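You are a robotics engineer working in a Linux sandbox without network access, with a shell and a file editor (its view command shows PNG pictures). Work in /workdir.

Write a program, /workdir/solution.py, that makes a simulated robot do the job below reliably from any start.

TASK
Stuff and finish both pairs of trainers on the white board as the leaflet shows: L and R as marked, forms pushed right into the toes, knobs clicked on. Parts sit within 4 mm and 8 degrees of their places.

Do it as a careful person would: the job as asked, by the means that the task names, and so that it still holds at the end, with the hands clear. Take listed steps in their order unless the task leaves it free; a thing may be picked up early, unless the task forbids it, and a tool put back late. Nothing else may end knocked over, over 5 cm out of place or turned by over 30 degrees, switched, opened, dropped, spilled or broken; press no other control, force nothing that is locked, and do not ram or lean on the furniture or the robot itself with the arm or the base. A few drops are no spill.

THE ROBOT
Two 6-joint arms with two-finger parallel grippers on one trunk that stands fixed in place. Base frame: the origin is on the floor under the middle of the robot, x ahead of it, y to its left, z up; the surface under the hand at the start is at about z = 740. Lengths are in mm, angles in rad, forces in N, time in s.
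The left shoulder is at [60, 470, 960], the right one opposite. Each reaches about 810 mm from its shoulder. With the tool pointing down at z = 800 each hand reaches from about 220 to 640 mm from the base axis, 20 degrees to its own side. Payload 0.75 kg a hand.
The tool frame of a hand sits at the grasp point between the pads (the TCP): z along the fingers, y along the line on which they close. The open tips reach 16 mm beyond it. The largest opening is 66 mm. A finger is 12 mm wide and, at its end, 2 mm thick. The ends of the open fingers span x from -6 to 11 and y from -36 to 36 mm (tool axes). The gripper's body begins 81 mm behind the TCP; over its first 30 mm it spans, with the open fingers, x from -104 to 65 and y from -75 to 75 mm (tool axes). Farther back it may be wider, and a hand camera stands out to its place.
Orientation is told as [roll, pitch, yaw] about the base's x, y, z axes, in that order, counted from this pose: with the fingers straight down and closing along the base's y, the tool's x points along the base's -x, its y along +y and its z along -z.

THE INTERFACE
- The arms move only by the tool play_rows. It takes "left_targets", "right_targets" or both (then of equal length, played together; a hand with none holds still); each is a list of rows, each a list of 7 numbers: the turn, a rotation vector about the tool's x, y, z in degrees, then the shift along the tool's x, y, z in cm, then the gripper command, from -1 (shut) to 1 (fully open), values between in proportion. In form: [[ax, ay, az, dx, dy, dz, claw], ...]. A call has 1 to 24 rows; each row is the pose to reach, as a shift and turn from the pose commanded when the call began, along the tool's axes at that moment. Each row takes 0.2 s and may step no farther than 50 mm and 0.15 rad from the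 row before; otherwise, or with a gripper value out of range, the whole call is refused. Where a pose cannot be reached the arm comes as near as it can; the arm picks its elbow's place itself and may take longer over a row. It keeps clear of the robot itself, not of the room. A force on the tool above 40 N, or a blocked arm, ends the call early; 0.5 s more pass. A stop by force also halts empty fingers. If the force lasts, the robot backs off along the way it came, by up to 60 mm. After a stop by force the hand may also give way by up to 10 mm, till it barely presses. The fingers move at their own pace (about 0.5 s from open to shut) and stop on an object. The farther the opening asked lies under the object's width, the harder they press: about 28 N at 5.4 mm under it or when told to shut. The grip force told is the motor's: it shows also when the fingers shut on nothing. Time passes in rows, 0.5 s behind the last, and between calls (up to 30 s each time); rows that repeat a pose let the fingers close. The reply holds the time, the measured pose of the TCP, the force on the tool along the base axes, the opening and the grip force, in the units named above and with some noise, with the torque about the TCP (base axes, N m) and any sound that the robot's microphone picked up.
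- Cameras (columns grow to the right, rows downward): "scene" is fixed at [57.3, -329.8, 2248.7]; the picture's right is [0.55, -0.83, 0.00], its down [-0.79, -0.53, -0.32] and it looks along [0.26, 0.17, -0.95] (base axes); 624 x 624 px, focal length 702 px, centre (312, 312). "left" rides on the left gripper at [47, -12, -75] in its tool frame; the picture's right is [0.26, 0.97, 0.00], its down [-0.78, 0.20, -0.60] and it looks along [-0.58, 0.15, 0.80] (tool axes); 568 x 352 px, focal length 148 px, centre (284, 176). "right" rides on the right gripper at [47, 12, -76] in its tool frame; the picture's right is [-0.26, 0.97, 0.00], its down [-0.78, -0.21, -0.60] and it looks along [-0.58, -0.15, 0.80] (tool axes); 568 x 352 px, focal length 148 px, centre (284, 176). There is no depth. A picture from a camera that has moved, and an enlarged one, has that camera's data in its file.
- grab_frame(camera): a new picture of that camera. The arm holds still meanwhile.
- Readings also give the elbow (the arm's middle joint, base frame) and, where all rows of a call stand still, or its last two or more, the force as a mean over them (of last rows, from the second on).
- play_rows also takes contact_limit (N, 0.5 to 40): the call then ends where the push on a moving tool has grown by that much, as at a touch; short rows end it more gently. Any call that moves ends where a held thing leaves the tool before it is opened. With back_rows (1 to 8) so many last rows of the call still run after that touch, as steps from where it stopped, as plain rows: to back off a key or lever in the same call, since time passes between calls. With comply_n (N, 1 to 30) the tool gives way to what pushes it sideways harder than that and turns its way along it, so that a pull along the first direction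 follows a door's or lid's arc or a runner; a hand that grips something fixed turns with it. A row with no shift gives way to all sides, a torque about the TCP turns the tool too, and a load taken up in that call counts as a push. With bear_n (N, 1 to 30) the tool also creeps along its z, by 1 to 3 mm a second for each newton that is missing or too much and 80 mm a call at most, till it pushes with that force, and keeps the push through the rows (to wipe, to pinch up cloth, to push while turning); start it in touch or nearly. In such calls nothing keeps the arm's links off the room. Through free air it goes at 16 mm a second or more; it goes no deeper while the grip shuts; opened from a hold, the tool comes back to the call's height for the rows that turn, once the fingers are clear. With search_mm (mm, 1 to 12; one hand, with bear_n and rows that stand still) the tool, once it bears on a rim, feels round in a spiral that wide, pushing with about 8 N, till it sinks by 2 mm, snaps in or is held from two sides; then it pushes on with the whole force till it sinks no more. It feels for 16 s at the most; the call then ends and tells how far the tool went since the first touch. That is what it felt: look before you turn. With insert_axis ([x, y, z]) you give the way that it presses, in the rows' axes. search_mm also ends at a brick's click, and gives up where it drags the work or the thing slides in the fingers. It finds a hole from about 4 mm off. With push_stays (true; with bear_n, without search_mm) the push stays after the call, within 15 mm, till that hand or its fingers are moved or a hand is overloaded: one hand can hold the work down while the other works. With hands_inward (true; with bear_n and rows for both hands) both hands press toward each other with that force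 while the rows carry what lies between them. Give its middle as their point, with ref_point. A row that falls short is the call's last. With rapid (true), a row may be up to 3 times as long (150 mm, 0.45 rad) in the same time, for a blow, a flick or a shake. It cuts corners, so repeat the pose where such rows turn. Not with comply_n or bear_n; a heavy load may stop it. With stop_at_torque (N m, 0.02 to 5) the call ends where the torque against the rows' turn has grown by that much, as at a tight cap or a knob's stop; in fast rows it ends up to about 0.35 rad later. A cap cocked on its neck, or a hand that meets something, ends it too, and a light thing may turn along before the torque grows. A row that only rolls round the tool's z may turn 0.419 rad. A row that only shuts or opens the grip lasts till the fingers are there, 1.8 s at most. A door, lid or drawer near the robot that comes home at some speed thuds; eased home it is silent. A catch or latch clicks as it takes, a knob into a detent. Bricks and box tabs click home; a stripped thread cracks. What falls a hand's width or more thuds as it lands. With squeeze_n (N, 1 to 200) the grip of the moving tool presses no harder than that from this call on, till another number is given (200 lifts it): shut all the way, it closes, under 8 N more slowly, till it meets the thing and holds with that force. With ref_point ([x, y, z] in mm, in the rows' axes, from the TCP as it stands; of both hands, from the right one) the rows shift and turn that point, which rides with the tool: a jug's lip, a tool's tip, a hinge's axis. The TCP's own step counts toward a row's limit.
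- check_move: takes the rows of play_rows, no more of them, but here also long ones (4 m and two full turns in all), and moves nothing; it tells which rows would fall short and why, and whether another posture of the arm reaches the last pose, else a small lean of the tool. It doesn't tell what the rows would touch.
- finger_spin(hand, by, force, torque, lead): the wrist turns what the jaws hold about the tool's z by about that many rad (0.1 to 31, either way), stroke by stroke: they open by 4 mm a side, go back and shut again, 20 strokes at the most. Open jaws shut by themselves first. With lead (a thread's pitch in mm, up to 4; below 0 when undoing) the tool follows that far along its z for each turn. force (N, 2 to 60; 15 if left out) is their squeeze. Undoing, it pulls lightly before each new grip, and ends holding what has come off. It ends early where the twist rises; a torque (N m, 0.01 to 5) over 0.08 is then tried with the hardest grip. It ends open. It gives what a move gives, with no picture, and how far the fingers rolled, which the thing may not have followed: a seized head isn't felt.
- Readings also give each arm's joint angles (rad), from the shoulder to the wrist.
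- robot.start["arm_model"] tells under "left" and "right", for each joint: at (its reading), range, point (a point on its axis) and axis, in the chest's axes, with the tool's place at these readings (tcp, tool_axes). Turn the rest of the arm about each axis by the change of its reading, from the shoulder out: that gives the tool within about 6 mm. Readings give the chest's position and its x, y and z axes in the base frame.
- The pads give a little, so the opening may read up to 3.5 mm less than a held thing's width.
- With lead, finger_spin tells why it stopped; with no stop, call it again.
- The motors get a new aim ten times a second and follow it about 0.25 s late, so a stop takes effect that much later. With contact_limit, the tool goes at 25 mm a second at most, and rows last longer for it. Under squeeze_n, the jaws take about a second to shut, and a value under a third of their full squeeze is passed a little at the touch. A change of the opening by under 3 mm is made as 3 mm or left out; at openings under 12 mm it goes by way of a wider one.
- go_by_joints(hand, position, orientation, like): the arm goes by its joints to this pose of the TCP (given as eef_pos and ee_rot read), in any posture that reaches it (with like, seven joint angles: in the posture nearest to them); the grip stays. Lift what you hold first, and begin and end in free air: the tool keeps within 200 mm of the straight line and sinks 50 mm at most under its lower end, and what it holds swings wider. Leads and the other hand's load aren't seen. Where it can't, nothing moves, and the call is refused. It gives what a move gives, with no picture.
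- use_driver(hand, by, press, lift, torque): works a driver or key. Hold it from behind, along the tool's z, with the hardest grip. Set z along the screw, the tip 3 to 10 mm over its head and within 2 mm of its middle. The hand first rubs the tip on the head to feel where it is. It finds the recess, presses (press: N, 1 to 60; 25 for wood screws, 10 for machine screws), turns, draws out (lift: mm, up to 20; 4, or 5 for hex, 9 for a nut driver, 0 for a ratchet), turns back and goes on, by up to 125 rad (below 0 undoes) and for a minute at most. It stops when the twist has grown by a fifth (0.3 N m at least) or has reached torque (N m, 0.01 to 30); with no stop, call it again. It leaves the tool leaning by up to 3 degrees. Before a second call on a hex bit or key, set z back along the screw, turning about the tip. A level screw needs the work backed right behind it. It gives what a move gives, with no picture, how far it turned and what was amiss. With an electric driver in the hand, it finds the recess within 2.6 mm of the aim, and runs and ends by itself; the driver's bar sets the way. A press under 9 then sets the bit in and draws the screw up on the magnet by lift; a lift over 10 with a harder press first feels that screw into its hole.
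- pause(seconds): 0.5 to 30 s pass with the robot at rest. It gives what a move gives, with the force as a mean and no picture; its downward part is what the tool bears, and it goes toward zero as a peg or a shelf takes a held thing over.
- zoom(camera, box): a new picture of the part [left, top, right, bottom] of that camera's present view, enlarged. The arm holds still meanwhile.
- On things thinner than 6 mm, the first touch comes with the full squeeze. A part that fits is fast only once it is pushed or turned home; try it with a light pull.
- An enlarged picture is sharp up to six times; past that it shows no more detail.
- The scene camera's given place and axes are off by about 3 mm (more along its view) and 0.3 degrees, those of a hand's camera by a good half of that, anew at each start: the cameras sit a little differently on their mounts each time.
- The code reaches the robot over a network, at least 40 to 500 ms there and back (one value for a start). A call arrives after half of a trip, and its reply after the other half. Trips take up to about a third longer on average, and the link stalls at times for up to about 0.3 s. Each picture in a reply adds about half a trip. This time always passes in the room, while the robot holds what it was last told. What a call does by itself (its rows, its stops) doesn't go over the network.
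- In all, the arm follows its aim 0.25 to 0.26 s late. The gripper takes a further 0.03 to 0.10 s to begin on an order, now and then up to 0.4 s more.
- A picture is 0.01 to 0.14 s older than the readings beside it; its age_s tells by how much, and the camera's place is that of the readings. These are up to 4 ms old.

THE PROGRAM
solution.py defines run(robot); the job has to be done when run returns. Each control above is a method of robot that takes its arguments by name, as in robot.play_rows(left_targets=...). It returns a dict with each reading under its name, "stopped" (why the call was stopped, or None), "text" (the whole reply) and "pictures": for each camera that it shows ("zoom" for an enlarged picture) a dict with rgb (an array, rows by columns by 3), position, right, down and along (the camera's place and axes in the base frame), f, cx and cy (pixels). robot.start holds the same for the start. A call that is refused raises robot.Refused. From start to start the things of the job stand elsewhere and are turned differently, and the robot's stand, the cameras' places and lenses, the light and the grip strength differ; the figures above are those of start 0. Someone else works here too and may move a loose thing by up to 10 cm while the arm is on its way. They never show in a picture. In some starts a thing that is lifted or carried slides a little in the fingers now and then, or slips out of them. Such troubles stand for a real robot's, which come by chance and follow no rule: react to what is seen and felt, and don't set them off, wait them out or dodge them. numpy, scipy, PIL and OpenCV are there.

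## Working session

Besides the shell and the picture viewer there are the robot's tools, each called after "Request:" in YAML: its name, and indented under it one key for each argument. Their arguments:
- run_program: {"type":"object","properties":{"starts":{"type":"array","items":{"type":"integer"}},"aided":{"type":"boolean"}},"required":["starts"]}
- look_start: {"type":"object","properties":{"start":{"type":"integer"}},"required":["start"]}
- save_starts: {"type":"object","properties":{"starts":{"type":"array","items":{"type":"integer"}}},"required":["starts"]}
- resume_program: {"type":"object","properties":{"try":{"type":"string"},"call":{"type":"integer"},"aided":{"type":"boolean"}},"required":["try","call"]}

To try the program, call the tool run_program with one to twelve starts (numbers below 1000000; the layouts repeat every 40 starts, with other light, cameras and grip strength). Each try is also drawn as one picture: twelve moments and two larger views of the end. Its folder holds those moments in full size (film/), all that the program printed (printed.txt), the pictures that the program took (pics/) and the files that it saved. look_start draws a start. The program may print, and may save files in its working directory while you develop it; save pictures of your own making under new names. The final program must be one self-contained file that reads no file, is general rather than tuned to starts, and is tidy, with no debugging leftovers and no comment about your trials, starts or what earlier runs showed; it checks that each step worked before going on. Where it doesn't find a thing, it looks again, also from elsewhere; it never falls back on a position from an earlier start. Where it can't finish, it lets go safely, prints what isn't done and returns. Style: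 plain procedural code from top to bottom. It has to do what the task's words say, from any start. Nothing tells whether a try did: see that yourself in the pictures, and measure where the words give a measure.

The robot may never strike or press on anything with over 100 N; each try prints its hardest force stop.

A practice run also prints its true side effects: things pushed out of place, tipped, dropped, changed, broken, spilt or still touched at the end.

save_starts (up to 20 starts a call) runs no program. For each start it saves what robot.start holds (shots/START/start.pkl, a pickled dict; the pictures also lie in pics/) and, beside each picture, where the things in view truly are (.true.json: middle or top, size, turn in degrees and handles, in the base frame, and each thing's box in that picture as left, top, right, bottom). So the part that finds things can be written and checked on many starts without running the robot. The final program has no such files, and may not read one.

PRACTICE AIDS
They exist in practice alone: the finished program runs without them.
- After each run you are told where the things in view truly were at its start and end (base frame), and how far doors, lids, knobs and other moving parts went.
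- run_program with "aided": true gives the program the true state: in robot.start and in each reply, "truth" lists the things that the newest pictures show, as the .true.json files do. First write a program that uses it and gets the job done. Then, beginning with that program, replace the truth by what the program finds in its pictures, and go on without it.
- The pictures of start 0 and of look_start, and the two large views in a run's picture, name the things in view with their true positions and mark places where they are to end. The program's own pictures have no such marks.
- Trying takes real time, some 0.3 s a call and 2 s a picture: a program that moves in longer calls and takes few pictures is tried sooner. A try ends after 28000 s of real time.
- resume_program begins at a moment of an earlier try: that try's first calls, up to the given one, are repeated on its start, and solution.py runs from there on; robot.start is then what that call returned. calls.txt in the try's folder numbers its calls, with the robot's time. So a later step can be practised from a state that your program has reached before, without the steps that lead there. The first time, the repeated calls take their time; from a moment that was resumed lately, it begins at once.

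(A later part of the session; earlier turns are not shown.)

```bash
cd /workdir && wc -l src/* && cat src/1_math.py src/2_arm.py
```

```text
  162 src/1_math.py
  156 src/2_arm.py
  304 src/3_vision.py
  318 src/4_things.py
  109 src/5_room.py
  214 src/6_plan.py
  212 src/7_go.py
  233 src/8_job.py
 1708 total
"""Stuff and finish two pairs of trainers on the white board, in the leaflet's order.

Lengths are in mm and angles in rad. Poses are 4x4 matrices in the base frame.
The frame of a thing has its origin on its underside, x toward its toe and z up.
"""
from types import SimpleNamespace

import cv2
import numpy as np
from scipy.optimize import least_squares, linear_sum_assignment
from scipy.spatial.transform import Rotation

TABLE = 740.0
SIDE = {"left": -1, "right": 1}
DOWN = np.diag([-1.0, 1.0, -1.0])
DEG = np.pi / 180
S = SimpleNamespace()


class Trouble(Exception):
    """A step did not work out."""


# ---------------------------------------------------------------- poses
# Most of these also take stacks of angles or poses.

def plane_turn(a, i, j):
    R = np.zeros(np.shape(a) + (3, 3)) + np.eye(3)
    R[..., i, i] = R[..., j, j] = np.cos(a)
    R[..., j, i], R[..., i, j] = np.sin(a), -np.sin(a)
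    return R


def rx(a):
    return plane_turn(a, 1, 2)


def ry(a):
    return plane_turn(a, 2, 0)


def rz(a):
    return plane_turn(a, 0, 1)


def pose(R=np.eye(3), p=(0, 0, 0)):
    T = np.zeros(np.broadcast_shapes(R.shape[:-2], np.shape(p)[:-1]) + (4, 4))
    T[..., :3, :3], T[..., :3, 3], T[..., 3, 3] = R, p, 1
    return T


def shift(x=0.0, y=0.0, z=0.0):
    return pose(p=np.stack(np.broadcast_arrays(x, y, z), -1))


def flat(x, y, yaw=0.0, z=TABLE):
    return shift(x, y, z) @ pose(rz(yaw))


def inv(T):
    return np.linalg.inv(T)


def apply(T, points):
    return np.asarray(points, float) @ T[:3, :3].T + T[:3, 3]


def apply_each(poses, points):
    return points @ poses[..., :3, :3].swapaxes(-1, -2) + poses[..., None, :3, 3]


def rotvec(T):
    return Rotation.from_matrix(T[..., :3, :3]).as_rotvec()


def nudge(d, centre=np.zeros(3)):
    """The motion that turns by d[:3] about centre and then shifts by d[3:]."""
    R = Rotation.from_rotvec(d[:3]).as_matrix()
    return pose(R, centre + d[3:] - R @ centre)


def between(A, B, t):
    R = A[:3, :3] @ Rotation.from_rotvec(t * rotvec(inv(A) @ B)).as_matrix()
    return pose(R, A[:3, 3] + t * (B[:3, 3] - A[:3, 3]))


def norm(v):
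    return np.linalg.norm(v, axis=-1)


def apart(A, B):
    return norm(A[..., :3, 3] - B[..., :3, 3])


def grid(*axes):
    return np.stack(np.meshgrid(*axes, indexing="ij"), -1).reshape(-1, len(axes))


def resample(rows, along, marks):
    return np.column_stack([np.interp(marks, along, column) for column in rows.T])


def wrap(a):
    return (a + np.pi) % (2 * np.pi) - np.pi


def heading(T):
    return np.arctan2(T[..., 1, 0], T[..., 0, 0])


def tool(p, toward=0.0, lean=0.0, roll=0.0):
    """The hand at p, its fingers leaning from straight down toward an azimuth."""
    return pose(rz(toward) @ ry(-lean) @ rz(roll) @ DOWN, p)


# ---------------------------------------------------------------- arm model

UPPER, FOREARM, HAND = np.array([60.0, 0, 300]), 300.0, 199.8
TIP = shift(2, 0, 16)
LOW = np.array([-3.0, -1.75, 0.32, -2.9, 0.12, -2.97])
HIGH = np.array([3.0, 1.19, 3.0, 2.9, 2.12, 2.97])


def shoulder(hand):
    return np.array([60.0, -470.0 * SIDE[hand], 960.0])


def bearing(hand, p):
    return np.arctan2(*(np.asarray(p) - shoulder(hand))[1::-1])


def elbow(hand, q):
    return shoulder(hand) + rz(SIDE[hand] * q[0]) @ ry(q[1]) @ UPPER


def forward(hand, q):
    s, q = SIDE[hand], np.moveaxis(q, -1, 0)
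    A = rz(s * q[0]) @ ry(q[1])
    B = A @ ry(q[2])
    R = B @ rz(s * q[3]) @ ry(q[4]) @ rz(s * q[5])
    return pose(R, shoulder(hand) + A @ UPPER + FOREARM * B[..., 2] + HAND * R[..., 2])


def wrist(hand, T):
    """Where the wrist is for a tool pose, from the shoulder."""
    return T[..., :3, 3] - HAND * T[..., :3, 2] - shoulder(hand)


def inverse(hand, T):
    """The elbow-up joint angles for a tool pose; the arm is straight where the pose is too far."""
    s, upper, crook = SIDE[hand], norm(UPPER), np.arctan2(UPPER[0], UPPER[2])
    x, y, z = np.moveaxis(wrist(hand, T), -1, 0)
    c = np.clip((x * x + y * y + z * z - upper ** 2 - FOREARM ** 2) / (2 * upper * FOREARM), -1, 1)
    azimuth, bend = np.arctan2(y, x), np.arccos(c)
    rise = np.arctan2(np.hypot(x, y), z) - np.arctan2(FOREARM * np.sin(bend), upper + FOREARM * c)
    M = ry(-rise - bend) @ rz(-azimuth) @ T[..., :3, :3]
    return np.stack([s * azimuth, rise - crook, bend + crook, s * np.arctan2(M[..., 1, 2], M[..., 0, 2]),
                     np.arccos(np.clip(M[..., 2, 2], -1, 1)), s * np.arctan2(M[..., 2, 1], -M[..., 2, 0])], -1)


def allowed(q):
    return ((q > LOW) & (q < HIGH)).all(-1)


# ---------------------------------------------------------------- true hand poses
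# Each arm's errors are 18 numbers: joint offsets, the base's pose and the camera's seat.

ERROR_SIZE = np.r_[np.array([1.0, 0.6, 0.6, 2.5, 2.5, 2.5]) * DEG,
                   np.full(3, 0.25 * DEG), np.full(3, 6.0), np.full(3, 0.15 * DEG), np.full(3, 2.0)]


def true_tool(hand, q, errors=None):
    e = S.arm[hand].errors if errors is None else errors
    return nudge(e[6:12], shoulder(hand)) @ forward(hand, q + e[:6])


def true_seat(hand, errors=None):
    e = S.arm[hand].errors if errors is None else errors
    return nudge(e[12:], S.arm[hand].seat[:3, 3]) @ S.arm[hand].seat


def joints_for(hand, T):
    """The joint readings at which the hand truly has pose T."""
    e = S.arm[hand].errors
    return inverse(hand, inv(nudge(e[6:12], shoulder(hand))) @ T) - e[:6]


def take_readings(reply):
    for hand, arm in S.arm.items():
        R = Rotation.from_euler("xyz", reply[hand + "_ee_rot"]).as_matrix() @ DOWN
        arm.read = pose(R, reply[hand + "_eef_pos"])
        rounded, exact = np.delete(reply[hand + "_joint angles"], 2), inverse(hand, arm.read)
        arm.q = exact if abs(exact - rounded).max() < 0.01 else rounded
        arm.width = reply[hand + "_gripper_width"]
    S.snapped |= "snap" in reply["text"] or "click" in reply["text"]


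def where(hand):
    return true_tool(hand, S.arm[hand].q)


def fit_errors(hand):
    """Fit the arm's errors to every sighting of the board."""
    arm = S.arm[hand]

    def misfit(x):
        e = x * ERROR_SIZE
        seat = true_seat(hand, e)
        out = [x]
        for q, seen, weight in arm.sightings:
            C = true_tool(hand, q, e) @ seat
            out.append(weight @ np.r_[rotvec(C @ inv(seen)), C[:3, 3] - seen[:3, 3]])
        return np.concatenate(out)

    arm.errors = least_squares(misfit, arm.errors / ERROR_SIZE, loss="soft_l1", f_scale=2, max_nfev=12).x * ERROR_SIZE


# ---------------------------------------------------------------- moving
# A joint stops short of its command by its friction and the arm's weight, so every row leads it by that much.

LEVER = np.array([650, 650, 450, 150, 200, 20])
SIX = np.arange(6)


def leads(hand, q):
    """How far each joint's command has to be ahead of it, for a falling and for a rising angle."""
    upper, fore = (ry(q[1]) @ UPPER)[0] / 300, np.sin(q[1] + q[2])
    out = (rz(-SIDE[hand] * q[0]) @ forward(hand, q)[:3, 2])[0]
    load = S.arm[hand].load * np.array([upper + fore + 0.7 * out, fore + 0.7 * out])
    return np.array([[-2.6, -9.6 - 28 * upper - 16.3 * fore - 4.8 * out - 2.5 * load[0],
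                      -4.3 - 11.2 * fore - 3 * out - 2.5 * load[1], -2.9, -3.9, -1.9],
                     [2.8, 0.5 - 7.5 * upper - 0.5 * load[0], -1.7 + 2.3 * fore + 3 * out - 0.5 * load[1],
                      2.2, 4.7, 3.3]]) / 1000


def play(hand, commands, **options):
    """Play commanded joint angles as rows."""
    arm = S.arm[hand]
    poses, last = [], arm.command
    for q in commands:
        T = forward(hand, q)
        n = int(max(apart(T, last) / 49, norm(rotvec(inv(last) @ T)) / 0.147)) + 1
        poses += [between(last, T, (i + 1) / n) for i in range(n)]
        last = T
    for i in range(0, len(poses), 24):
        steps = [inv(arm.command) @ T for T in poses[i:i + 24]]
        rows = [np.r_[rotvec(D) / DEG, D[:3, 3] / 10, arm.claw].tolist() for D in steps]
        reply = S.robot.play_rows(**{hand + "_targets": rows}, **options)
        take_readings(reply)
        if reply["stopped"] or "out of reach" in reply["text"]:
            arm.aim, arm.command, arm.lost = arm.q, arm.read, True
            raise Trouble("the %s arm was stopped: %s" % (hand, reply["stopped"] or "out of reach"))
        arm.command = poses[i:i + 24][-1]
    arm.aim = commands[-1]


def follow(hand, path, **options):
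    """Move through joint angles, leading each joint by its friction."""
    arm = S.arm[hand]
    lead, turned, commands = np.clip(arm.aim - arm.q, *leads(hand, arm.q)), arm.q.copy(), []
    for q in path:
        going = abs(q - turned) * LEVER > 0.35
        lead = np.where(going, leads(hand, q)[(q > turned).astype(int), SIX], lead)
        turned = np.where(going, q, turned)
        commands.append(turned + lead)
    play(hand, commands + commands[-1:], **options)


def glide(hand, *poses, step=12.0):
    """Move the hand along straight lines through the poses."""
    line = [where(hand)]
    for B in poses:
        A = line[-1]
        n = int(max(apart(A, B) / step, norm(rotvec(inv(A) @ B)) / min(0.11, step / 150))) + 1
        line += [between(A, B, (i + 1) / n) for i in range(n)]
    path = joints_for(hand, np.array(line))
    if not allowed(path[1:]).all() or abs(np.diff(path, axis=0)).max() > 0.6:
        raise Trouble("a pose is out of the %s arm's reach" % hand)
    follow(hand, path[1:])


def settle(hand, T, within=1.3, tries=3):
    """Work off what is left between the hand and pose T, in free air."""
    trim = np.zeros(3)
    for i in range(tries):
        miss = T[:3, 3] - where(hand)[:3, 3]
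        if norm(miss) < within:
            break
        trim += 0.8 * np.clip(miss, -4, 4) * (i > 0)
        glide(hand, shift(*trim) @ T)


def set_claw(hand, width, **options):
    """Open or shut the fingers to a width, the arm keeping still."""
    arm = S.arm[hand]
    arm.claw = float(np.clip(width / 33 - 1, -1, 1))
    play(hand, [arm.aim] * 3, **options)


def jump(hand, q):
    """Go by the joints in free air, which also makes the commanded pose known again."""
    arm = S.arm[hand]
    aim = q + leads(hand, q)[(q > arm.q).astype(int), SIX]
    T = forward(hand, aim)
    reply = S.robot.go_by_joints(hand=hand, position=T[:3, 3].tolist(), like=np.insert(aim, 2, 0).tolist(),
                                 orientation=Rotation.from_matrix(T[:3, :3] @ DOWN).as_euler("xyz").tolist())
    take_readings(reply)
    arm.aim, arm.command, arm.lost = aim, T, bool(reply["stopped"])


def start_arms(robot):
    S.robot, S.snapped = robot, False
    S.arm = {hand: SimpleNamespace(errors=np.zeros(18), load=0.0, claw=1.0, lost=True, sightings=[], leg=None)
             for hand in SIDE}
    take_readings(robot.start)
    for hand, arm in S.arm.items():
        arm.seat = inv(arm.read) @ camera_pose(robot.start["pictures"][hand])
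        arm.aim, arm.command = arm.q, arm.read
```

```bash
cd /workdir && cat src/3_vision.py src/4_things.py
```

```text
# ---------------------------------------------------------------- pictures

LIGHT, RED, WARM, BLUE = range(4)
PLATE = (176.0, 841.0)


def camera_pose(picture):
    R = np.array([picture["right"], picture["down"], picture["along"]], float).T
    return pose(Rotation.from_matrix(R).as_matrix(), picture["position"])


def make_view(picture, place):
    """A picture with its camera's true pose and the colour channels in which edges are sought."""
    rgb = np.asarray(picture["rgb"]).astype(np.float32)
    r, g, b = np.moveaxis(cv2.GaussianBlur(rgb, (0, 0), 0.8), 2, 0)
    return SimpleNamespace(rgb=rgb, place=place, f=picture["f"], centre=np.array([picture["cx"], picture["cy"]]) - 0.5,
                           size=np.array(rgb.shape[1::-1]), channels=np.stack([b, r - g, r - b, b - g]),
                           free=np.ones(rgb.shape[:2], bool), blurred={})


def pixels(view, points):
    """Where points of the base frame show in a view, and how far ahead of it they are."""
    P = apply(inv(view.place), points)
    return view.f * P[..., :2] / np.maximum(P[..., 2:], 1e-3) + view.centre, P[..., 2]


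def in_view(view, uv, depth):
    u, v = np.moveaxis(np.clip(uv, 0, view.size - 1).astype(int), -1, 0)
    return (depth > 15) & (uv > 2).all(-1) & (uv < view.size - 3).all(-1) & view.free[v, u]


def sample(channels, which, uv):
    height, width = channels.shape[1:]
    u, v = np.clip(uv[..., 0], 0, width - 1), np.clip(uv[..., 1], 0, height - 1) + height * which
    return cv2.remap(channels.reshape(-1, width), u.astype(np.float32), v.astype(np.float32), cv2.INTER_LINEAR)


def from_above(view, frame, half, grain):
    """The view laid flat on the plane of a frame: colours, where they are valid, and each cell's place."""
    x, y = np.meshgrid(np.arange(half[0], -half[0] - 1e-6, -grain), np.arange(half[1], -half[1] - 1e-6, -grain),
                       indexing="ij")
    points = apply(frame, np.stack([x, y, 0 * x], -1))
    uv, depth = pixels(view, points)
    valid = in_view(view, uv, depth)
    uv = np.clip(uv, -1, view.size).astype(np.float32)
    return cv2.remap(view.rgb, uv[..., 0], uv[..., 1], cv2.INTER_LINEAR), valid, points


def zoom_box(whole, points):
    """The box of a camera's view that holds the points, or None if they are not in it."""
    uv, depth = pixels(whole, points)
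    if (depth < 15).all():
        return None
    uv = np.clip(uv[depth >= 15], 0, whole.size)
    half = np.clip(np.max(np.ptp(uv, axis=0) / whole.size), 1 / 6, 1) * whole.size / 2
    middle = np.clip((uv.min(0) + uv.max(0)) / 2, half, whole.size - half)
    return [int(round(v)) for v in np.r_[middle - half, middle + half]]


FINGER = np.array([[x, y, z] for z, xs, thick in ((17, (-3, 10), 3.5), (-50, (-27, 35), 33))
                   for x in xs for y in (-1, thick)], float)


def hide(view, points):
    """Mark what lies behind the hull of the points as not seen."""
    hull = cv2.convexHull(np.clip(pixels(view, points)[0], -2e4, 2e4).astype(np.int32))
    view.free &= cv2.fillConvexPoly(np.zeros(view.free.shape, np.uint8), hull, 1) == 0


def mask_fingers(view, width):
    for side in (1, -1):
        hide(view, apply(view.hand, (FINGER + [0, width / 2, 0]) * [1, side, 1]))


def mask_arms(view):
    cube = grid((-1, 1), (-1, 1), (-1, 1))
    hide(view, grid((0, PLATE[0]), (-590, 590), PLATE[1:]))
    for hand, arm in S.arm.items():
        joints = [shoulder(hand) - [0, 0, 150], shoulder(hand), elbow(hand, arm.q), apply(arm.read, [0, 0, -HAND])]
        for a, b, girth in zip(joints, joints[1:], (70, 45, 35)):
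            hide(view, np.vstack([a + girth * cube, b + girth * cube]))
        hide(view, apply(arm.read, np.vstack([grid((-105, 60), (-75, 75), (-75, -140)), grid([0], (-36, 36), (16, -200))])))


def look(camera, points=None):
    """A new view from a camera, enlarged on the given points."""
    whole = S.whole[camera]
    whole.place = S.scene_place if camera == "scene" else where(camera) @ true_seat(camera)
    box = None if points is None else zoom_box(whole, points)
    if box is None or box[2] - box[0] > 0.95 * whole.size[0]:
        picture = S.robot.grab_frame(camera=camera)["pictures"][camera]
    else:
        picture = S.robot.zoom(camera=camera, box=box)["pictures"]["zoom"]
    view = make_view(picture, whole.place)
    if camera != "scene":
        view.q, view.hand = S.arm[camera].q, where(camera)
        mask_fingers(view, S.arm[camera].width)
    return view


def look_over_table():
    """One fine view of the table, pieced together from evenly exposed enlargements of the scene camera."""
    whole = look("scene")
    uv = pixels(whole, apply(S.board, grid(np.arange(-240, 300, 20), np.arange(-620, 621, 20), (0, 90))))[0]
    rgb, tile = np.zeros((*3 * whole.size[::-1], 3), np.float32), whole.size // 3
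    for cell in grid(range(3), range(3)):
        if (uv // tile == cell).all(1).sum() > 3:
            box, (left, top) = np.r_[cell * tile, cell * tile + tile], cell * whole.size
            part = S.robot.zoom(camera="scene", box=box.tolist())["pictures"]["zoom"]["rgb"]
            gain = whole.rgb[box[1]:box[3], box[0]:box[2]].mean((0, 1)) / np.mean(part, (0, 1))
            rgb[top:top + whole.size[1], left:left + whole.size[0]] = gain * part
    cx, cy = 3 * (whole.centre + 0.5)
    view = make_view(dict(rgb=rgb, f=3 * whole.f, cx=cx, cy=cy), whole.place)
    view.free = rgb.any(2)
    mask_arms(view)
    return view


# ---------------------------------------------------------------- edge models
# An edge is a row: point, tangent, channel. The channel grows toward the tangent's right.

def chain(points, step=4.0, channel=LIGHT):
    rows = []
    points = np.asarray(points, float)
        length = norm(b - a)
        n = max(1, round(length / step))
        rows += [np.r_[a + (b - a) * (i + 0.5) / n, (b - a) / length, channel] for i in range(n)]
    return np.array(rows)


def polygon(xy, z, step=4.0, sign=1, channel=LIGHT):
    """A level polygon whose channel is lower inside (sign 1) or higher inside (sign -1)."""
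    P = np.c_[xy, np.full(len(xy), z)]
    if sign * np.cross(P, np.roll(P, -1, 0))[:, 2].sum() < 0:
        P = P[::-1]
    return chain(np.vstack([P, P[:1]]), step, channel)


def circle(centre, radius, n=24, sign=1, channel=LIGHT):
    a = sign * np.arange(n) * 2 * np.pi / n
    c, s, zero = np.cos(a), np.sin(a), np.zeros(n)
    return np.c_[centre + radius * np.c_[c, s, zero], -sign * s, sign * c, zero, zero + channel]


def rectangle(x, y, half_x, half_y):
    return np.array([[-1, -1], [1, -1], [1, 1], [-1, 1]]) * [half_x, half_y] + [x, y]


def moved(T, edges):
    return np.c_[apply(T, edges[:, :3]), edges[:, 3:6] @ T[:3, :3].T, edges[:, 6]]


def project_edges(view, edges):
    uv, depth = pixels(view, edges[:, :3])
    t = pixels(view, edges[:, :3] + 0.2 * edges[:, 3:6])[0] - uv
    t /= norm(t)[:, None] + 1e-9
    return uv, np.c_[t[:, 1], -t[:, 0]] * -1, in_view(view, uv, depth)


def find_edges(view, edges, reach):
    """For each model edge, the nearest strong step in the picture along its normal."""
    uv, n, visible = project_edges(view, edges)
    s = np.arange(-reach - 1, reach + 1.01, 0.5)
    profile = sample(view.channels, edges[:, 6:], uv[:, None] + s[:, None] * n[:, None])
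    g, s = profile[:, 2:] - profile[:, :-2], s[1:-1]
    i, j = np.clip(np.argmax(g * np.exp(-0.5 * (s / reach) ** 2), 1), 1, len(s) - 2), np.arange(len(edges))
    a, b, c = g[j, i - 1], g[j, i], g[j, i + 1]
    offset = s[i] + 0.5 * np.clip(0.5 * (a - c) / np.minimum(a - 2 * b + c, -1e-6), -1, 1)
    weight = np.clip(b / 10, 0, 1) * (b > 1.8) * (b >= a) * (b >= c) * visible
    return uv + offset[:, None] * n, n, weight, visible


def align(views, model, start, doubt, reaches=(10, 6, 4, 3, 2, 2), centre=None):
    """Refine the pose of a model on the edges in the views.

    model(view, pose) gives edges in the thing's frame; doubt is how far the start may be off
    (three turns about centre, three shifts). Gives the pose, the number of edges that were met,
    their share of those in view, and the information matrix.
    """
    centre = start[:3, 3] if centre is None else centre
    d, prior = np.zeros(6), np.diag(np.asarray(doubt, float) ** -2)
    for reach in reaches:
        T = nudge(d, centre) @ start
        shapes = [model(view, T) for view in views]
        hits = [find_edges(view, moved(T, edges), reach) for view, edges in zip(views, shapes)]
        scale = 0.25 * reach
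        for _ in range(3):
            T = nudge(d, centre) @ start
            info, pull, met, shown = np.zeros((6, 6)), np.zeros(6), 0, 0
            for view, edges, (uv, n, weight, visible) in zip(views, shapes, hits):
                P = apply(T, edges[:, :3])
                now, depth = pixels(view, P)
                miss = np.sum((uv - now) * n, 1) * visible
                G = np.c_[view.f * n, -np.sum(n * (now - view.centre), 1)] / np.maximum(depth, 15)[:, None]
                G = G @ view.place[:3, :3].T * visible[:, None]
                J = np.c_[np.cross(P - centre - d[3:], G), G]
                k = weight / (1 + (miss / scale) ** 2) / max(1, scale) ** 2
                info, pull = info + J.T @ (J * k[:, None]), pull + J.T @ (k * miss)
                met, shown = met + np.sum((weight > 0) & (abs(miss) < 0.6 * reach)), shown + visible.sum()
            d = d + np.linalg.solve(info + prior, pull - prior @ d)
    return SimpleNamespace(pose=nudge(d, centre) @ start, met=met, shown=shown, share=met / max(shown, 1), info=info)


def rate(view, edges, poses, blur):
    """How well the edges lie on steps in the picture, at each of the poses."""
    if blur not in view.blurred:
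        view.blurred[blur] = np.stack([cv2.GaussianBlur(c, (0, 0), blur) for c in view.channels])
    uv, depth = pixels(view, apply_each(poses, edges[:, :3]))
    t = pixels(view, apply_each(poses, edges[:, :3] + 0.2 * edges[:, 3:6]))[0] - uv
    n = np.stack([-t[..., 1], t[..., 0]], -1) * blur / (norm(t)[..., None] + 1e-9)
    step = sample(view.blurred[blur], edges[:, 6], uv + n) - sample(view.blurred[blur], edges[:, 6], uv - n)
    return (np.clip(step, -10, 25) * in_view(view, uv, depth)).mean(1)


# ---------------------------------------------------------------- the board

FLOOR, TOP = 9.0, 17.0
BAY_FLOOR, BOARD_TOP = 8.0, 16.0
BAY_Y = (150.0, 50.0, -50.0, -150.0)
GLYPH = {"L": [np.array([[17.3, 12], [-17.3, 12], [-17.3, -13.7], [-11.9, -13.7], [-11.9, 5], [17.3, 5]])],
         "R": [np.array([[16.6, 14.2], [-16.7, 14.2], [-16.7, 7.4], [-3.9, 7.4], [-3.9, -1], [-16.7, -8.9],
                         [-16.7, -16.3], [-3, -7.5], [-0.7, -11.5], [3.8, -14.5], [8.9, -14.7], [13.3, -12.5],
                         [15.6, -9], [16.6, -4.6]]),
               np.array([[11.3, 7.5], [11.3, -2.8], [10.9, -5.4], [8.7, -7.7], [4.2, -7.7], [2.4, -6.3],
                         [1.3, -4.3], [1.3, 7.5]])]}


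def letter(name, x, y, z, scale, step=4.0):
    return np.vstack([polygon(xy * scale + [x, y], z, step, 1 - 2 * i) for i, xy in enumerate(GLYPH[name])])


def board_edges():
    parts = []
    for name, y in zip("LRLR", BAY_Y):
        parts += [polygon(rectangle(-34, y, 25, 15), FLOOR, 5), letter(name, 41, y, FLOOR + 0.2, 1),
                  letter(name, -116.1, y, TOP + 0.1, 0.5, 3)]
    for s in (1, -1):
        parts += [chain([[128.1 * s, 190 * s, TOP], [128.1 * s, -190 * s, TOP]], 8),
                  chain([[-116 * s, 202.1 * s, TOP], [116 * s, 202.1 * s, TOP]], 8)]
    return np.vstack(parts)


BOARD = board_edges()


def spot_board(view):
    """The board's rough pose, by matching a drawing of it to the view laid flat."""
    grain = 2.5
    drawing = np.ones((int(250 / grain), int(396 / grain), 3), np.float32)
    for i, (name, y) in enumerate(zip("LRLR", BAY_Y)):
        shapes = [(rectangle(-34, y, 25, 15), (0.85, 0.35, 0.15) if i > 1 else (0.2, 0.2, 0.2)),
                  (GLYPH[name][0] + [41, y], (0.2, 0.2, 0.2))]
        for xy, colour in shapes:
            cells = (np.array(drawing.shape[1::-1]) - 1) / 2 - xy[:, ::-1] / grain
            cv2.fillPoly(drawing, [np.round(cells).astype(np.int32)], colour)
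    found = []
    for yaw in np.arange(-12, 13, 3) * DEG:
        rgb, _, points = from_above(view, flat(520, 0, yaw, TABLE + FLOOR), (350, 500), grain)
        score = cv2.matchTemplate(rgb, drawing, cv2.TM_CCOEFF_NORMED)
        i, j = np.unravel_index(score.argmax(), score.shape)
        found.append((score.max(), *points[i + len(drawing) // 2, j + drawing.shape[1] // 2, :2], yaw))
    return flat(*max(found)[1:])


def box_corners(T, low, high):
    return apply(T, grid(*zip(low, high)))


def find_board():
    """Fix the board's pose and correct the scene camera's place on it."""
    rough = spot_board(look("scene"))
    view = look("scene", box_corners(rough, (-150, -220, 0), (150, 220, 20)))
    fit = align([view], lambda *_: BOARD, rough, [0.004, 0.004, 0.05, 8, 8, 4], (14, 10, 6, 4, 3, 2, 2))
    if fit.met < 250 or fit.share < 0.55:
        return False
    S.board = flat(*fit.pose[:2, 3], heading(fit.pose))
    S.scene_place = S.board @ inv(fit.pose) @ S.scene_place
    return True


def sight_board(hand, view, span):
    """Locate the hand's camera on the board, seeking over span rad, and refit the arm's errors."""
    eye, start = view.place[:3, 3], S.board
    if span:
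        steps = np.arange(-span, span + 1e-6, 0.014)
        turns = grid(steps, steps, steps[::2]) @ view.place[:3, :3].T
        poses = np.array([nudge(np.r_[w, 0, 0, 0], eye) @ start for w in turns])
        start = poses[rate(view, BOARD[::3], poses, 3).argmax()]
    fit = align([view], lambda *_: BOARD, start, [0.05] * 3 + [15] * 3, (14, 10, 6, 4, 3, 2, 2), eye)
    if fit.met < 110 or fit.share < 0.6:
        return False
    spread = np.linalg.inv(fit.info) * 0.3 + np.diag([0.0012] * 3 + [0.3] * 3) ** 2
    S.arm[hand].sightings.append((view.q, S.board @ inv(fit.pose) @ view.place, np.linalg.inv(np.linalg.cholesky(spread))))
    fit_errors(hand)
    return True


def start_cameras():
    pictures = S.robot.start["pictures"]
    S.whole = {name: make_view(pictures[name], camera_pose(pictures[name])) for name in ("scene", *SIDE)}
    S.scene_place = S.whole["scene"].place


# ---------------------------------------------------------------- the things
# Each kind has a solid (points on its surface) and a model that gives its edges for a view.

POST = np.array([41.4, 0, 77.6])
DISC = pose(ry(0.23), (79.6, 0, 53.9))
LABEL = np.array([-14.2, 0, 71.5])
LACES = (((16, 24, 63.2), (15.9, 14.4, 66.8), (13.8, 1.8, 68.9), (9.3, -14.7, 69.1), (6, -27, 63.9)),
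         ((5.9, 27, 63.9), (4.1, 15.7, 68.6), (-0.3, -3.7, 70), (-2.6, -15.3, 69.4), (-4.1, -27, 64.3)),
         ((36.5, 11, 65.2), (30.8, 24.6, 62.4), (25.4, 29.2, 61.2), (14.7, 31.6, 61.4), (4.9, 31.6, 64.2)))
KNOB_ON = 68.0
CARD_IN_STAND = 5.0


def block(low, high, step=2.0):
    return grid(*[np.linspace(a, b, int((b - a) / step) + 2) for a, b in zip(low, high)])


def drum(radius, height, centre=(0, 0, 0), hole=0.0):
    r, a, z = grid(np.linspace(hole, radius, 8), np.arange(48) * np.pi / 24, (0, height)).T
    return np.c_[r * np.cos(a), r * np.sin(a), z] + centre


def shoe_solid():
    stations = [-105, -100, -90, -75, -55, -30, -10, 20, 45, 77, 97, 107, 111]
    x, u = grid(np.arange(-105, 111.1, 2), np.linspace(-1, 1, 41)).T
    y = u * np.interp(x, stations, [2, 15, 27, 35, 37.5, 35, 33.5, 38, 40, 35, 24, 14, 2])
    z = np.interp(x, stations, [40, 70, 81, 77, 65, 64, 72, 68, 63, 54, 46, 38, 30]) * (1 - 0.4 * u ** 12)
    collar = (x < -18) & (np.minimum((x + 45) / 44, 0) ** 2 + (y / 30) ** 2 < 1)
    return np.vstack([np.c_[x, y, np.where(collar, 19, z)], np.c_[x, y, 0 * z],
                      block((-111, -7, 90), (-96, 7, 94)), drum(10.3, 15.6, POST - [0, 0, 15.6])])


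def form_solid():
    stations = [-51, -40, -25, -10, 5, 20, 32, 42, 48, 51]
    x, a = grid(np.r_[np.arange(-51, 44, 2.5), 44:51.1], np.linspace(0, np.pi, 41)).T
    w = np.interp(x, stations, [17.6, 20.9, 25.2, 27.4, 27.5, 25.9, 22.8, 17.4, 10, 1.5])
    h = np.interp(x, stations, [31, 33, 31.5, 28.8, 24.7, 20, 15, 10, 7, 6.5])
    return np.vstack([np.c_[x, (w - 1) * np.sign(np.cos(a)) * abs(np.cos(a)) ** 0.5, 6.3 + (h - 6.3) * np.sin(a) ** 3],
                      np.c_[x, w * np.cos(a), 0 * x], np.c_[x, w * np.sign(np.cos(a)), 0 * x + 5]])


SOLID = {"shoe": shoe_solid(), "form": form_solid(), "knob": np.vstack([drum(13.4, 10), drum(12, 11.5)]),
         "ring": drum(13.2, 14, hole=7), "card": block((-1.5, -25, 0), (1.5, 25, 75)),
         "stand": np.vstack([block((-18, -32, 0), (18, 32, 4)), block((-7, -30, 4), (7, 30, 19))])}


def outline(view, T, points, sign=1, channel=LIGHT):
    """The edges where a convex solid ends in a view."""
    uv = pixels(view, apply(T, points))[0].astype(np.float32)
    ring = cv2.convexHull(uv, returnPoints=False)[::-sign, 0]
    ring = np.r_[ring, ring[0]]
    along = np.r_[0, np.cumsum(norm(np.diff(uv[ring], axis=0)))]
    return chain(resample(points[ring], along, np.linspace(0, along[-1], 65)), 1e3, channel)


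def unhidden(view, T, edges, solid):
    """The edges that a convex part of the same thing does not cover."""
    hull = cv2.convexHull(pixels(view, apply(T, solid))[0].astype(np.float32))
    return edges[[cv2.pointPolygonTest(hull, tuple(uv), False) < 0 for uv in pixels(view, apply(T, edges[:, :3]))[0]]]


def lace_edges():
    """Both sides of the light laces and of the cord around the tongue."""
    middle = np.vstack([chain(np.array(lace) * [1, side, 1], 9) for lace in LACES for side in (1, -1)])
    across = np.c_[0.6 * np.cross([0, 0, 1], middle[:, 3:6]), np.zeros((len(middle), 4))]
    return np.vstack([middle + across, (middle - across) * [1, 1, 1, -1, -1, -1, 1]])


SHOE_MARKS = np.vstack([lace_edges(), polygon(rectangle(*LABEL[:2], 3.25, 6), LABEL[2], 2, -1, BLUE)])


def shoe_edges(shoe, view, T):
    aside = {"L": -1.6, "R": 1.6}.get(shoe.side, 0)
    marks = np.vstack([moved(shift(y=aside) @ DISC, circle(np.zeros(3), 10.1, 32, -1)), SHOE_MARKS])
    if shoe.knob:
        knob = SOLID["knob"] + [POST[0], 0, KNOB_ON]
        return np.vstack([unhidden(view, T, marks, 1.15 * knob - 0.15 * POST), outline(view, T, knob, -1)[::2]])
    return np.vstack([unhidden(view, T, marks, drum(12, 16, POST - [0, 0, 16])),
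                      circle(POST, 5.86, 24, -1, RED), circle(POST, 2.3, 8, 1, RED)])


def edges_of(thing, view, T):
    if thing.kind == "shoe":
        return shoe_edges(thing, view, T)
    if thing.kind == "knob":
        return circle([0, 0, 11.3], 12.0, 48, -1)
    if thing.kind == "card":
        edges = outline(view, T, grid((-1.5, 1.5), (-25, 25), (0, 75)), -1, WARM)
        return edges[edges[:, 2] > 17]
    if thing.colour == "orange":
        edges = outline(view, T, SOLID["ring"], -1, WARM)
        return np.vstack([edges[edges[:, 2] > 13], circle([0, 0, 14], 4.8, 16, 1, WARM)])
    return outline(view, T, SOLID[thing.kind])


def new_thing(kind, T, colour=None):
    return SimpleNamespace(kind=kind, pose=T, colour=colour, side=None, knob=False, form=False, placed=False)


def known(kind, colour=None, side=None):
    return [t for t in S.things if t.kind == kind and colour in (None, t.colour) and side in (None, t.side)]


def lacking(kind, colour=None):
    """Whether there is one more such thing than is known."""
    fitted = sum(vars(shoe).get(kind, 0) for shoe in known("shoe"))
    return len(known(kind, colour)) + fitted < (1 if colour else {"ring": 2, "card": 1}.get(kind, 4))


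def add_thing(view, thing):
    S.things.append(thing)
    hide(view, solid_of(thing))


def forget(thing):
    S.things = [other for other in S.things if other is not thing]


def name_of(thing):
    return " ".join(word for word in (thing.colour, thing.side, thing.kind) if word)


def solid_of(thing):
    """The thing's surface in the base frame."""
    parts = [SOLID[thing.kind]] + [SOLID["knob"] + [POST[0], 0, KNOB_ON]] * thing.knob
    return apply(thing.pose, np.vstack(parts))


# ---------------------------------------------------------------- finding things

def fineness(view, p):
    """Pixels to a mm at a point."""
    return view.f / max(pixels(view, p)[1], 20)


def search(view, thing, radius, turn):
    """The thing's best rough pose within a radius and a turn of the pose that it is taken to have."""
    step = max(radius / 6, 1.0)
    steps = np.arange(-radius, radius + 0.1, step)
    slides = shift(*grid(steps, steps).T)
    pivot = apply(thing.pose, POST * (thing.kind == "shoe"))
    blur, found = int(np.clip(0.7 * step * fineness(view, pivot), 1.5, 8)), []
    for yaw in np.linspace(-turn, turn, 2 * int(turn / (0.05 if thing.kind == "shoe" else 0.1)) + 1):
        T = nudge(np.r_[0, 0, yaw, 0, 0, 0], pivot) @ thing.pose
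        rating = rate(view, edges_of(thing, view, T), slides @ T, blur)
        found.append((rating.max(), slides[rating.argmax()] @ T))
    return max(found, key=lambda f: f[0])[1]


def refine(views, thing, T, tilt=0.001, rise=0.1, slide=5.0):
    """Fit the thing's edges from a rough pose."""
    pivot = apply(T, POST * (thing.kind == "shoe"))
    first = np.clip(3.5 * fineness(views[0], pivot), 4, 16)
    turn = 1e-4 if thing.kind in ("knob", "ring") else 0.1
    return align(views, lambda view, T: edges_of(thing, view, T), T, [tilt, tilt, turn, slide, slide, rise],
                 np.round(np.geomspace(first, max(2, first / 3.5), 5)), pivot)


def fits(fit):
    return fit.share > 0.55 and fit.met >= 22


def locate(view, thing, radius):
    """Correct a thing's pose from a view. Only a shoe's marks tell whether it is tilted or rides on a rim."""
    shoe = thing.kind == "shoe"
    rough = search(view, thing, radius, 0.02 * radius * (thing.kind not in ("knob", "ring")))
    fit = refine([view], thing, rough, *((0.05, 4) if shoe else (0.004, 0.3)))
    if fits(fit):
        level = flat(*fit.pose[:2, 3], heading(fit.pose), ground(fit.pose[:3, 3]) if shoe else thing.pose[2, 3])
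        thing.pose = fit.pose if shoe and not sits_level(fit.pose) else refine([view], thing, level, 1e-4, 0.01).pose
    return fits(fit)


def sits_level(T):
    return T[2, 2] > np.cos(1.5 * DEG) and abs(T[2, 3] - ground(T[:3, 3])) < 2.2


def colours_at(view, points):
    uv, depth = pixels(view, points)
    u, v = np.clip(uv, 0, view.size - 1).round().astype(int).T
    return view.rgb[v, u][in_view(view, uv, depth)]


def shades(rgb, table):
    """How much each pixel has of the colours that tell the things apart, from 0 to 1."""
    r, g, b = np.moveaxis(rgb / table + 0.03, -1, 0)
    warm, reddish = (r - b) / (r + b), (r - g) / (r + g)
    levels = dict(black=-1.25 * np.log(np.maximum(r, b)) * (g < 1.5 * r), orange=np.minimum(warm - 0.2, reddish - 0.14) / 0.08 * (r > 0.5),
                  yellow=np.minimum(warm - 0.2, 0.17 - reddish) / 0.08 * (r > 0.4), red=(reddish - 0.1) / 0.25,
                  blue=((b - g) / (b + g) - 0.08) / 0.15, white=0.4 + 0.6 * np.log(np.minimum(g, b)))
    return {name: np.clip(level, 0, 1) for name, level in levels.items()}


def table_colour(view):
    points = apply(S.board, grid(np.arange(-225, 120, 10), np.arange(-560, 561, 10), [0]))
    rgb = colours_at(view, points[(abs(points - S.board[:3, 3])[:, :2] > [135, 210]).any(1)])
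    grey = rgb[np.ptp(rgb, axis=1) < 0.3 * rgb.max(1)]
    return np.percentile(grey, 70, axis=0) if len(grey) else np.full(3, 128.0)


def round_mean(level, inner, outer):
    r = norm(grid(np.arange(-outer, outer + 1), np.arange(-outer, outer + 1))).reshape(2 * outer + 1, -1)
    ring = ((r >= inner) & (r <= outer)).astype(np.float32)
    return cv2.filter2D(level.astype(np.float32), -1, ring / ring.sum())


def seeds(view, table, height, colour, inside, outside, least):
    """Places on the table where a ring of a colour at some height stands out from the ring around it, best first."""
    rgb, valid, points = from_above(view, S.board @ shift(30, 0, height), (270, 620), 1.0)
    level = shades(rgb, table)[colour] * valid
    score = round_mean(level, *inside) - round_mean(level, *outside)
    peaks = (score > least) & (score == cv2.dilate(score, np.ones((25, 25)))) & valid
    kept = []
    for p in points[peaks][np.argsort(-score[peaks])]:
        if len(kept) < 12 and all(norm(p - other) > 18 for other in kept):
            kept.append(p)
    return kept


def ground(p):
    """The height on which a small thing would lie at a place."""
    x, y, _ = apply(inv(S.board), p)
    in_bay = np.hypot(max(abs(x) - 68, 0), min(abs(y - np.array(BAY_Y)))) < 42
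    return TABLE + (0 if abs(x) > 128 or abs(y) > 202 else BAY_FLOOR if in_bay else BOARD_TOP)


def on_ground(view, seed, height):
    """Slide a seed along its ray to that height over the ground, and give the ground there."""
    eye = view.place[:3, 3]
    z = ground(eye + (seed - eye) * (eye[2] - TABLE - BAY_FLOOR - height) / (eye[2] - seed[2]))
    return *(eye + (seed - eye) * (eye[2] - z - height) / (eye[2] - seed[2]))[:2], z


def share_of(view, table, colour, points):
    rgb = colours_at(view, points)
    return shades(rgb, table)[colour].mean() if len(rgb) else 0.0


def read_side(view, T):
    """The letter on a shoe's disc, or None if it is not clear."""
    scores = {}
    for side, aside in (("L", -1.6), ("R", 1.6)):
        rgb, _, _ = from_above(view, T @ shift(y=aside) @ DISC, (8, 8), 0.25)
        drawing = np.ones((53, 53), np.float32)
        for i, xy in enumerate(GLYPH[side]):
            cv2.fillPoly(drawing, [np.round(26 - 1.32 * xy[:, ::-1]).astype(np.int32)], i)
        drawing = cv2.GaussianBlur(drawing, (0, 0), 2)[:, 4:-4]
        scores[side] = cv2.matchTemplate(np.ascontiguousarray(rgb[..., 1]), drawing, cv2.TM_CCOEFF_NORMED).max()
    return max(scores, key=scores.get) if abs(scores["L"] - scores["R"]) > 0.15 else None


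def find_shoes(view, table):
    for seed in seeds(view, table, POST[2], "red", (3, 5), (7, 9), 0.3):
        x, y, z = on_ground(view, seed, POST[2])
        poses = flat(x, y, np.arange(90) * np.pi / 45, z) @ shift(-POST[0])
        marks = [share_of(view, table, "white", apply(T @ DISC, drum(9, 0)[-96::4]))
                 + share_of(view, table, "blue", apply(T, LABEL + block((-2, -4, 0), (2, 4, 0)))) for T in poses]
        shoe = new_thing("shoe", poses[np.argmax(marks)])
        fit = refine([view], shoe, search(view, shoe, 3, 0.1), 0.01, 1)
        if fit.share > 0.6 and fit.met > 35:
            vamp = apply(fit.pose, grid((58, 64, 70), (-18, -14, 14, 18), [54]))
            shoe.colour = "orange" if share_of(view, table, "orange", vamp) > 0.6 else "black"
            shoe.side = read_side(view, fit.pose)
            shoe.pose = refine([view], shoe, fit.pose, 0.01, 1).pose
            if shoe.side and not known("shoe", shoe.colour, shoe.side):
                add_thing(view, shoe)


# kind, colour, height of the spot, rings inside and outside, least contrast, search radius and turn
SPOTS = (("card", "yellow", 50, (0, 8), (40, 42), 0.1, 30, np.pi / 2),
         ("form", "black", 15, (0, 22), (58, 60), 0.3, 24, np.pi),
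         ("ring", "orange", 8, (6, 11), (22, 24), 0.4, 8, 0),
         ("ring", "black", 8, (6, 11), (22, 24), 0.2, 8, 0),
         ("knob", "white", 11.5, (0, 10), (14, 16), 0.06, 4, 0))


def looks_right(view, table, thing, fit, colour):
    """Whether a fitted thing shows its edges and its colour."""
    points = SOLID[thing.kind] * [0.8, 0.8, 1]
    top = apply(fit.pose, points[points[:, 2] > 0.7 * points[:, 2].max() - 15 * (thing.kind == "form")])
    share = share_of(view, table, colour, top)
    return fits(fit) and share > (0.3 if colour in ("white", "black") else 0.5)


def find_loose(view):
    """Add the things that are lacking and show in a view."""
    table = table_colour(view)
    for thing in S.things:
        hide(view, solid_of(thing))
    if lacking("shoe"):
        find_shoes(view, table)
    for points in fixtures():
        hide(view, points)
    for kind, colour, height, inside, outside, least, radius, turn in SPOTS:
        own_colour = colour if kind == "ring" else None
        for seed in seeds(view, table, height, colour, inside, outside, least) if lacking(kind, own_colour) else []:
            if not lacking(kind, own_colour) or not in_view(view, *pixels(view, seed)):
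                continue
            x, y, z = on_ground(view, seed, height)
            thing = new_thing(kind, flat(x, y, 0, z + CARD_IN_STAND * (kind == "card")), own_colour)
            fit = refine([view], thing, search(view, thing, radius, turn))
            if kind == "form":
                thing.pose = fit.pose @ pose(rz(np.pi))
                fit = max(fit, refine([view], thing, search(view, thing, 12, 0.2)), key=lambda f: f.met)
            if looks_right(view, table, thing, fit, colour):
                thing.pose = fit.pose
                add_thing(view, thing)
                if kind == "card":
                    add_thing(view, new_thing("stand", shift(z=-CARD_IN_STAND) @ fit.pose))


def fixtures():
    """The leaflet, the slot and the bays' colour patches, which are not to be taken for loose things."""
    return [apply(S.board, points) for points in (
        np.vstack([grid([135], (-320, 320), [0]), grid((260, 360), (-320, 320), (0, 290))]),
        grid((110, 128), (-32, 32), (16, 32)), *[grid((-60, -8), (y - 16, y + 16), [FLOOR]) for y in BAY_Y])]
```

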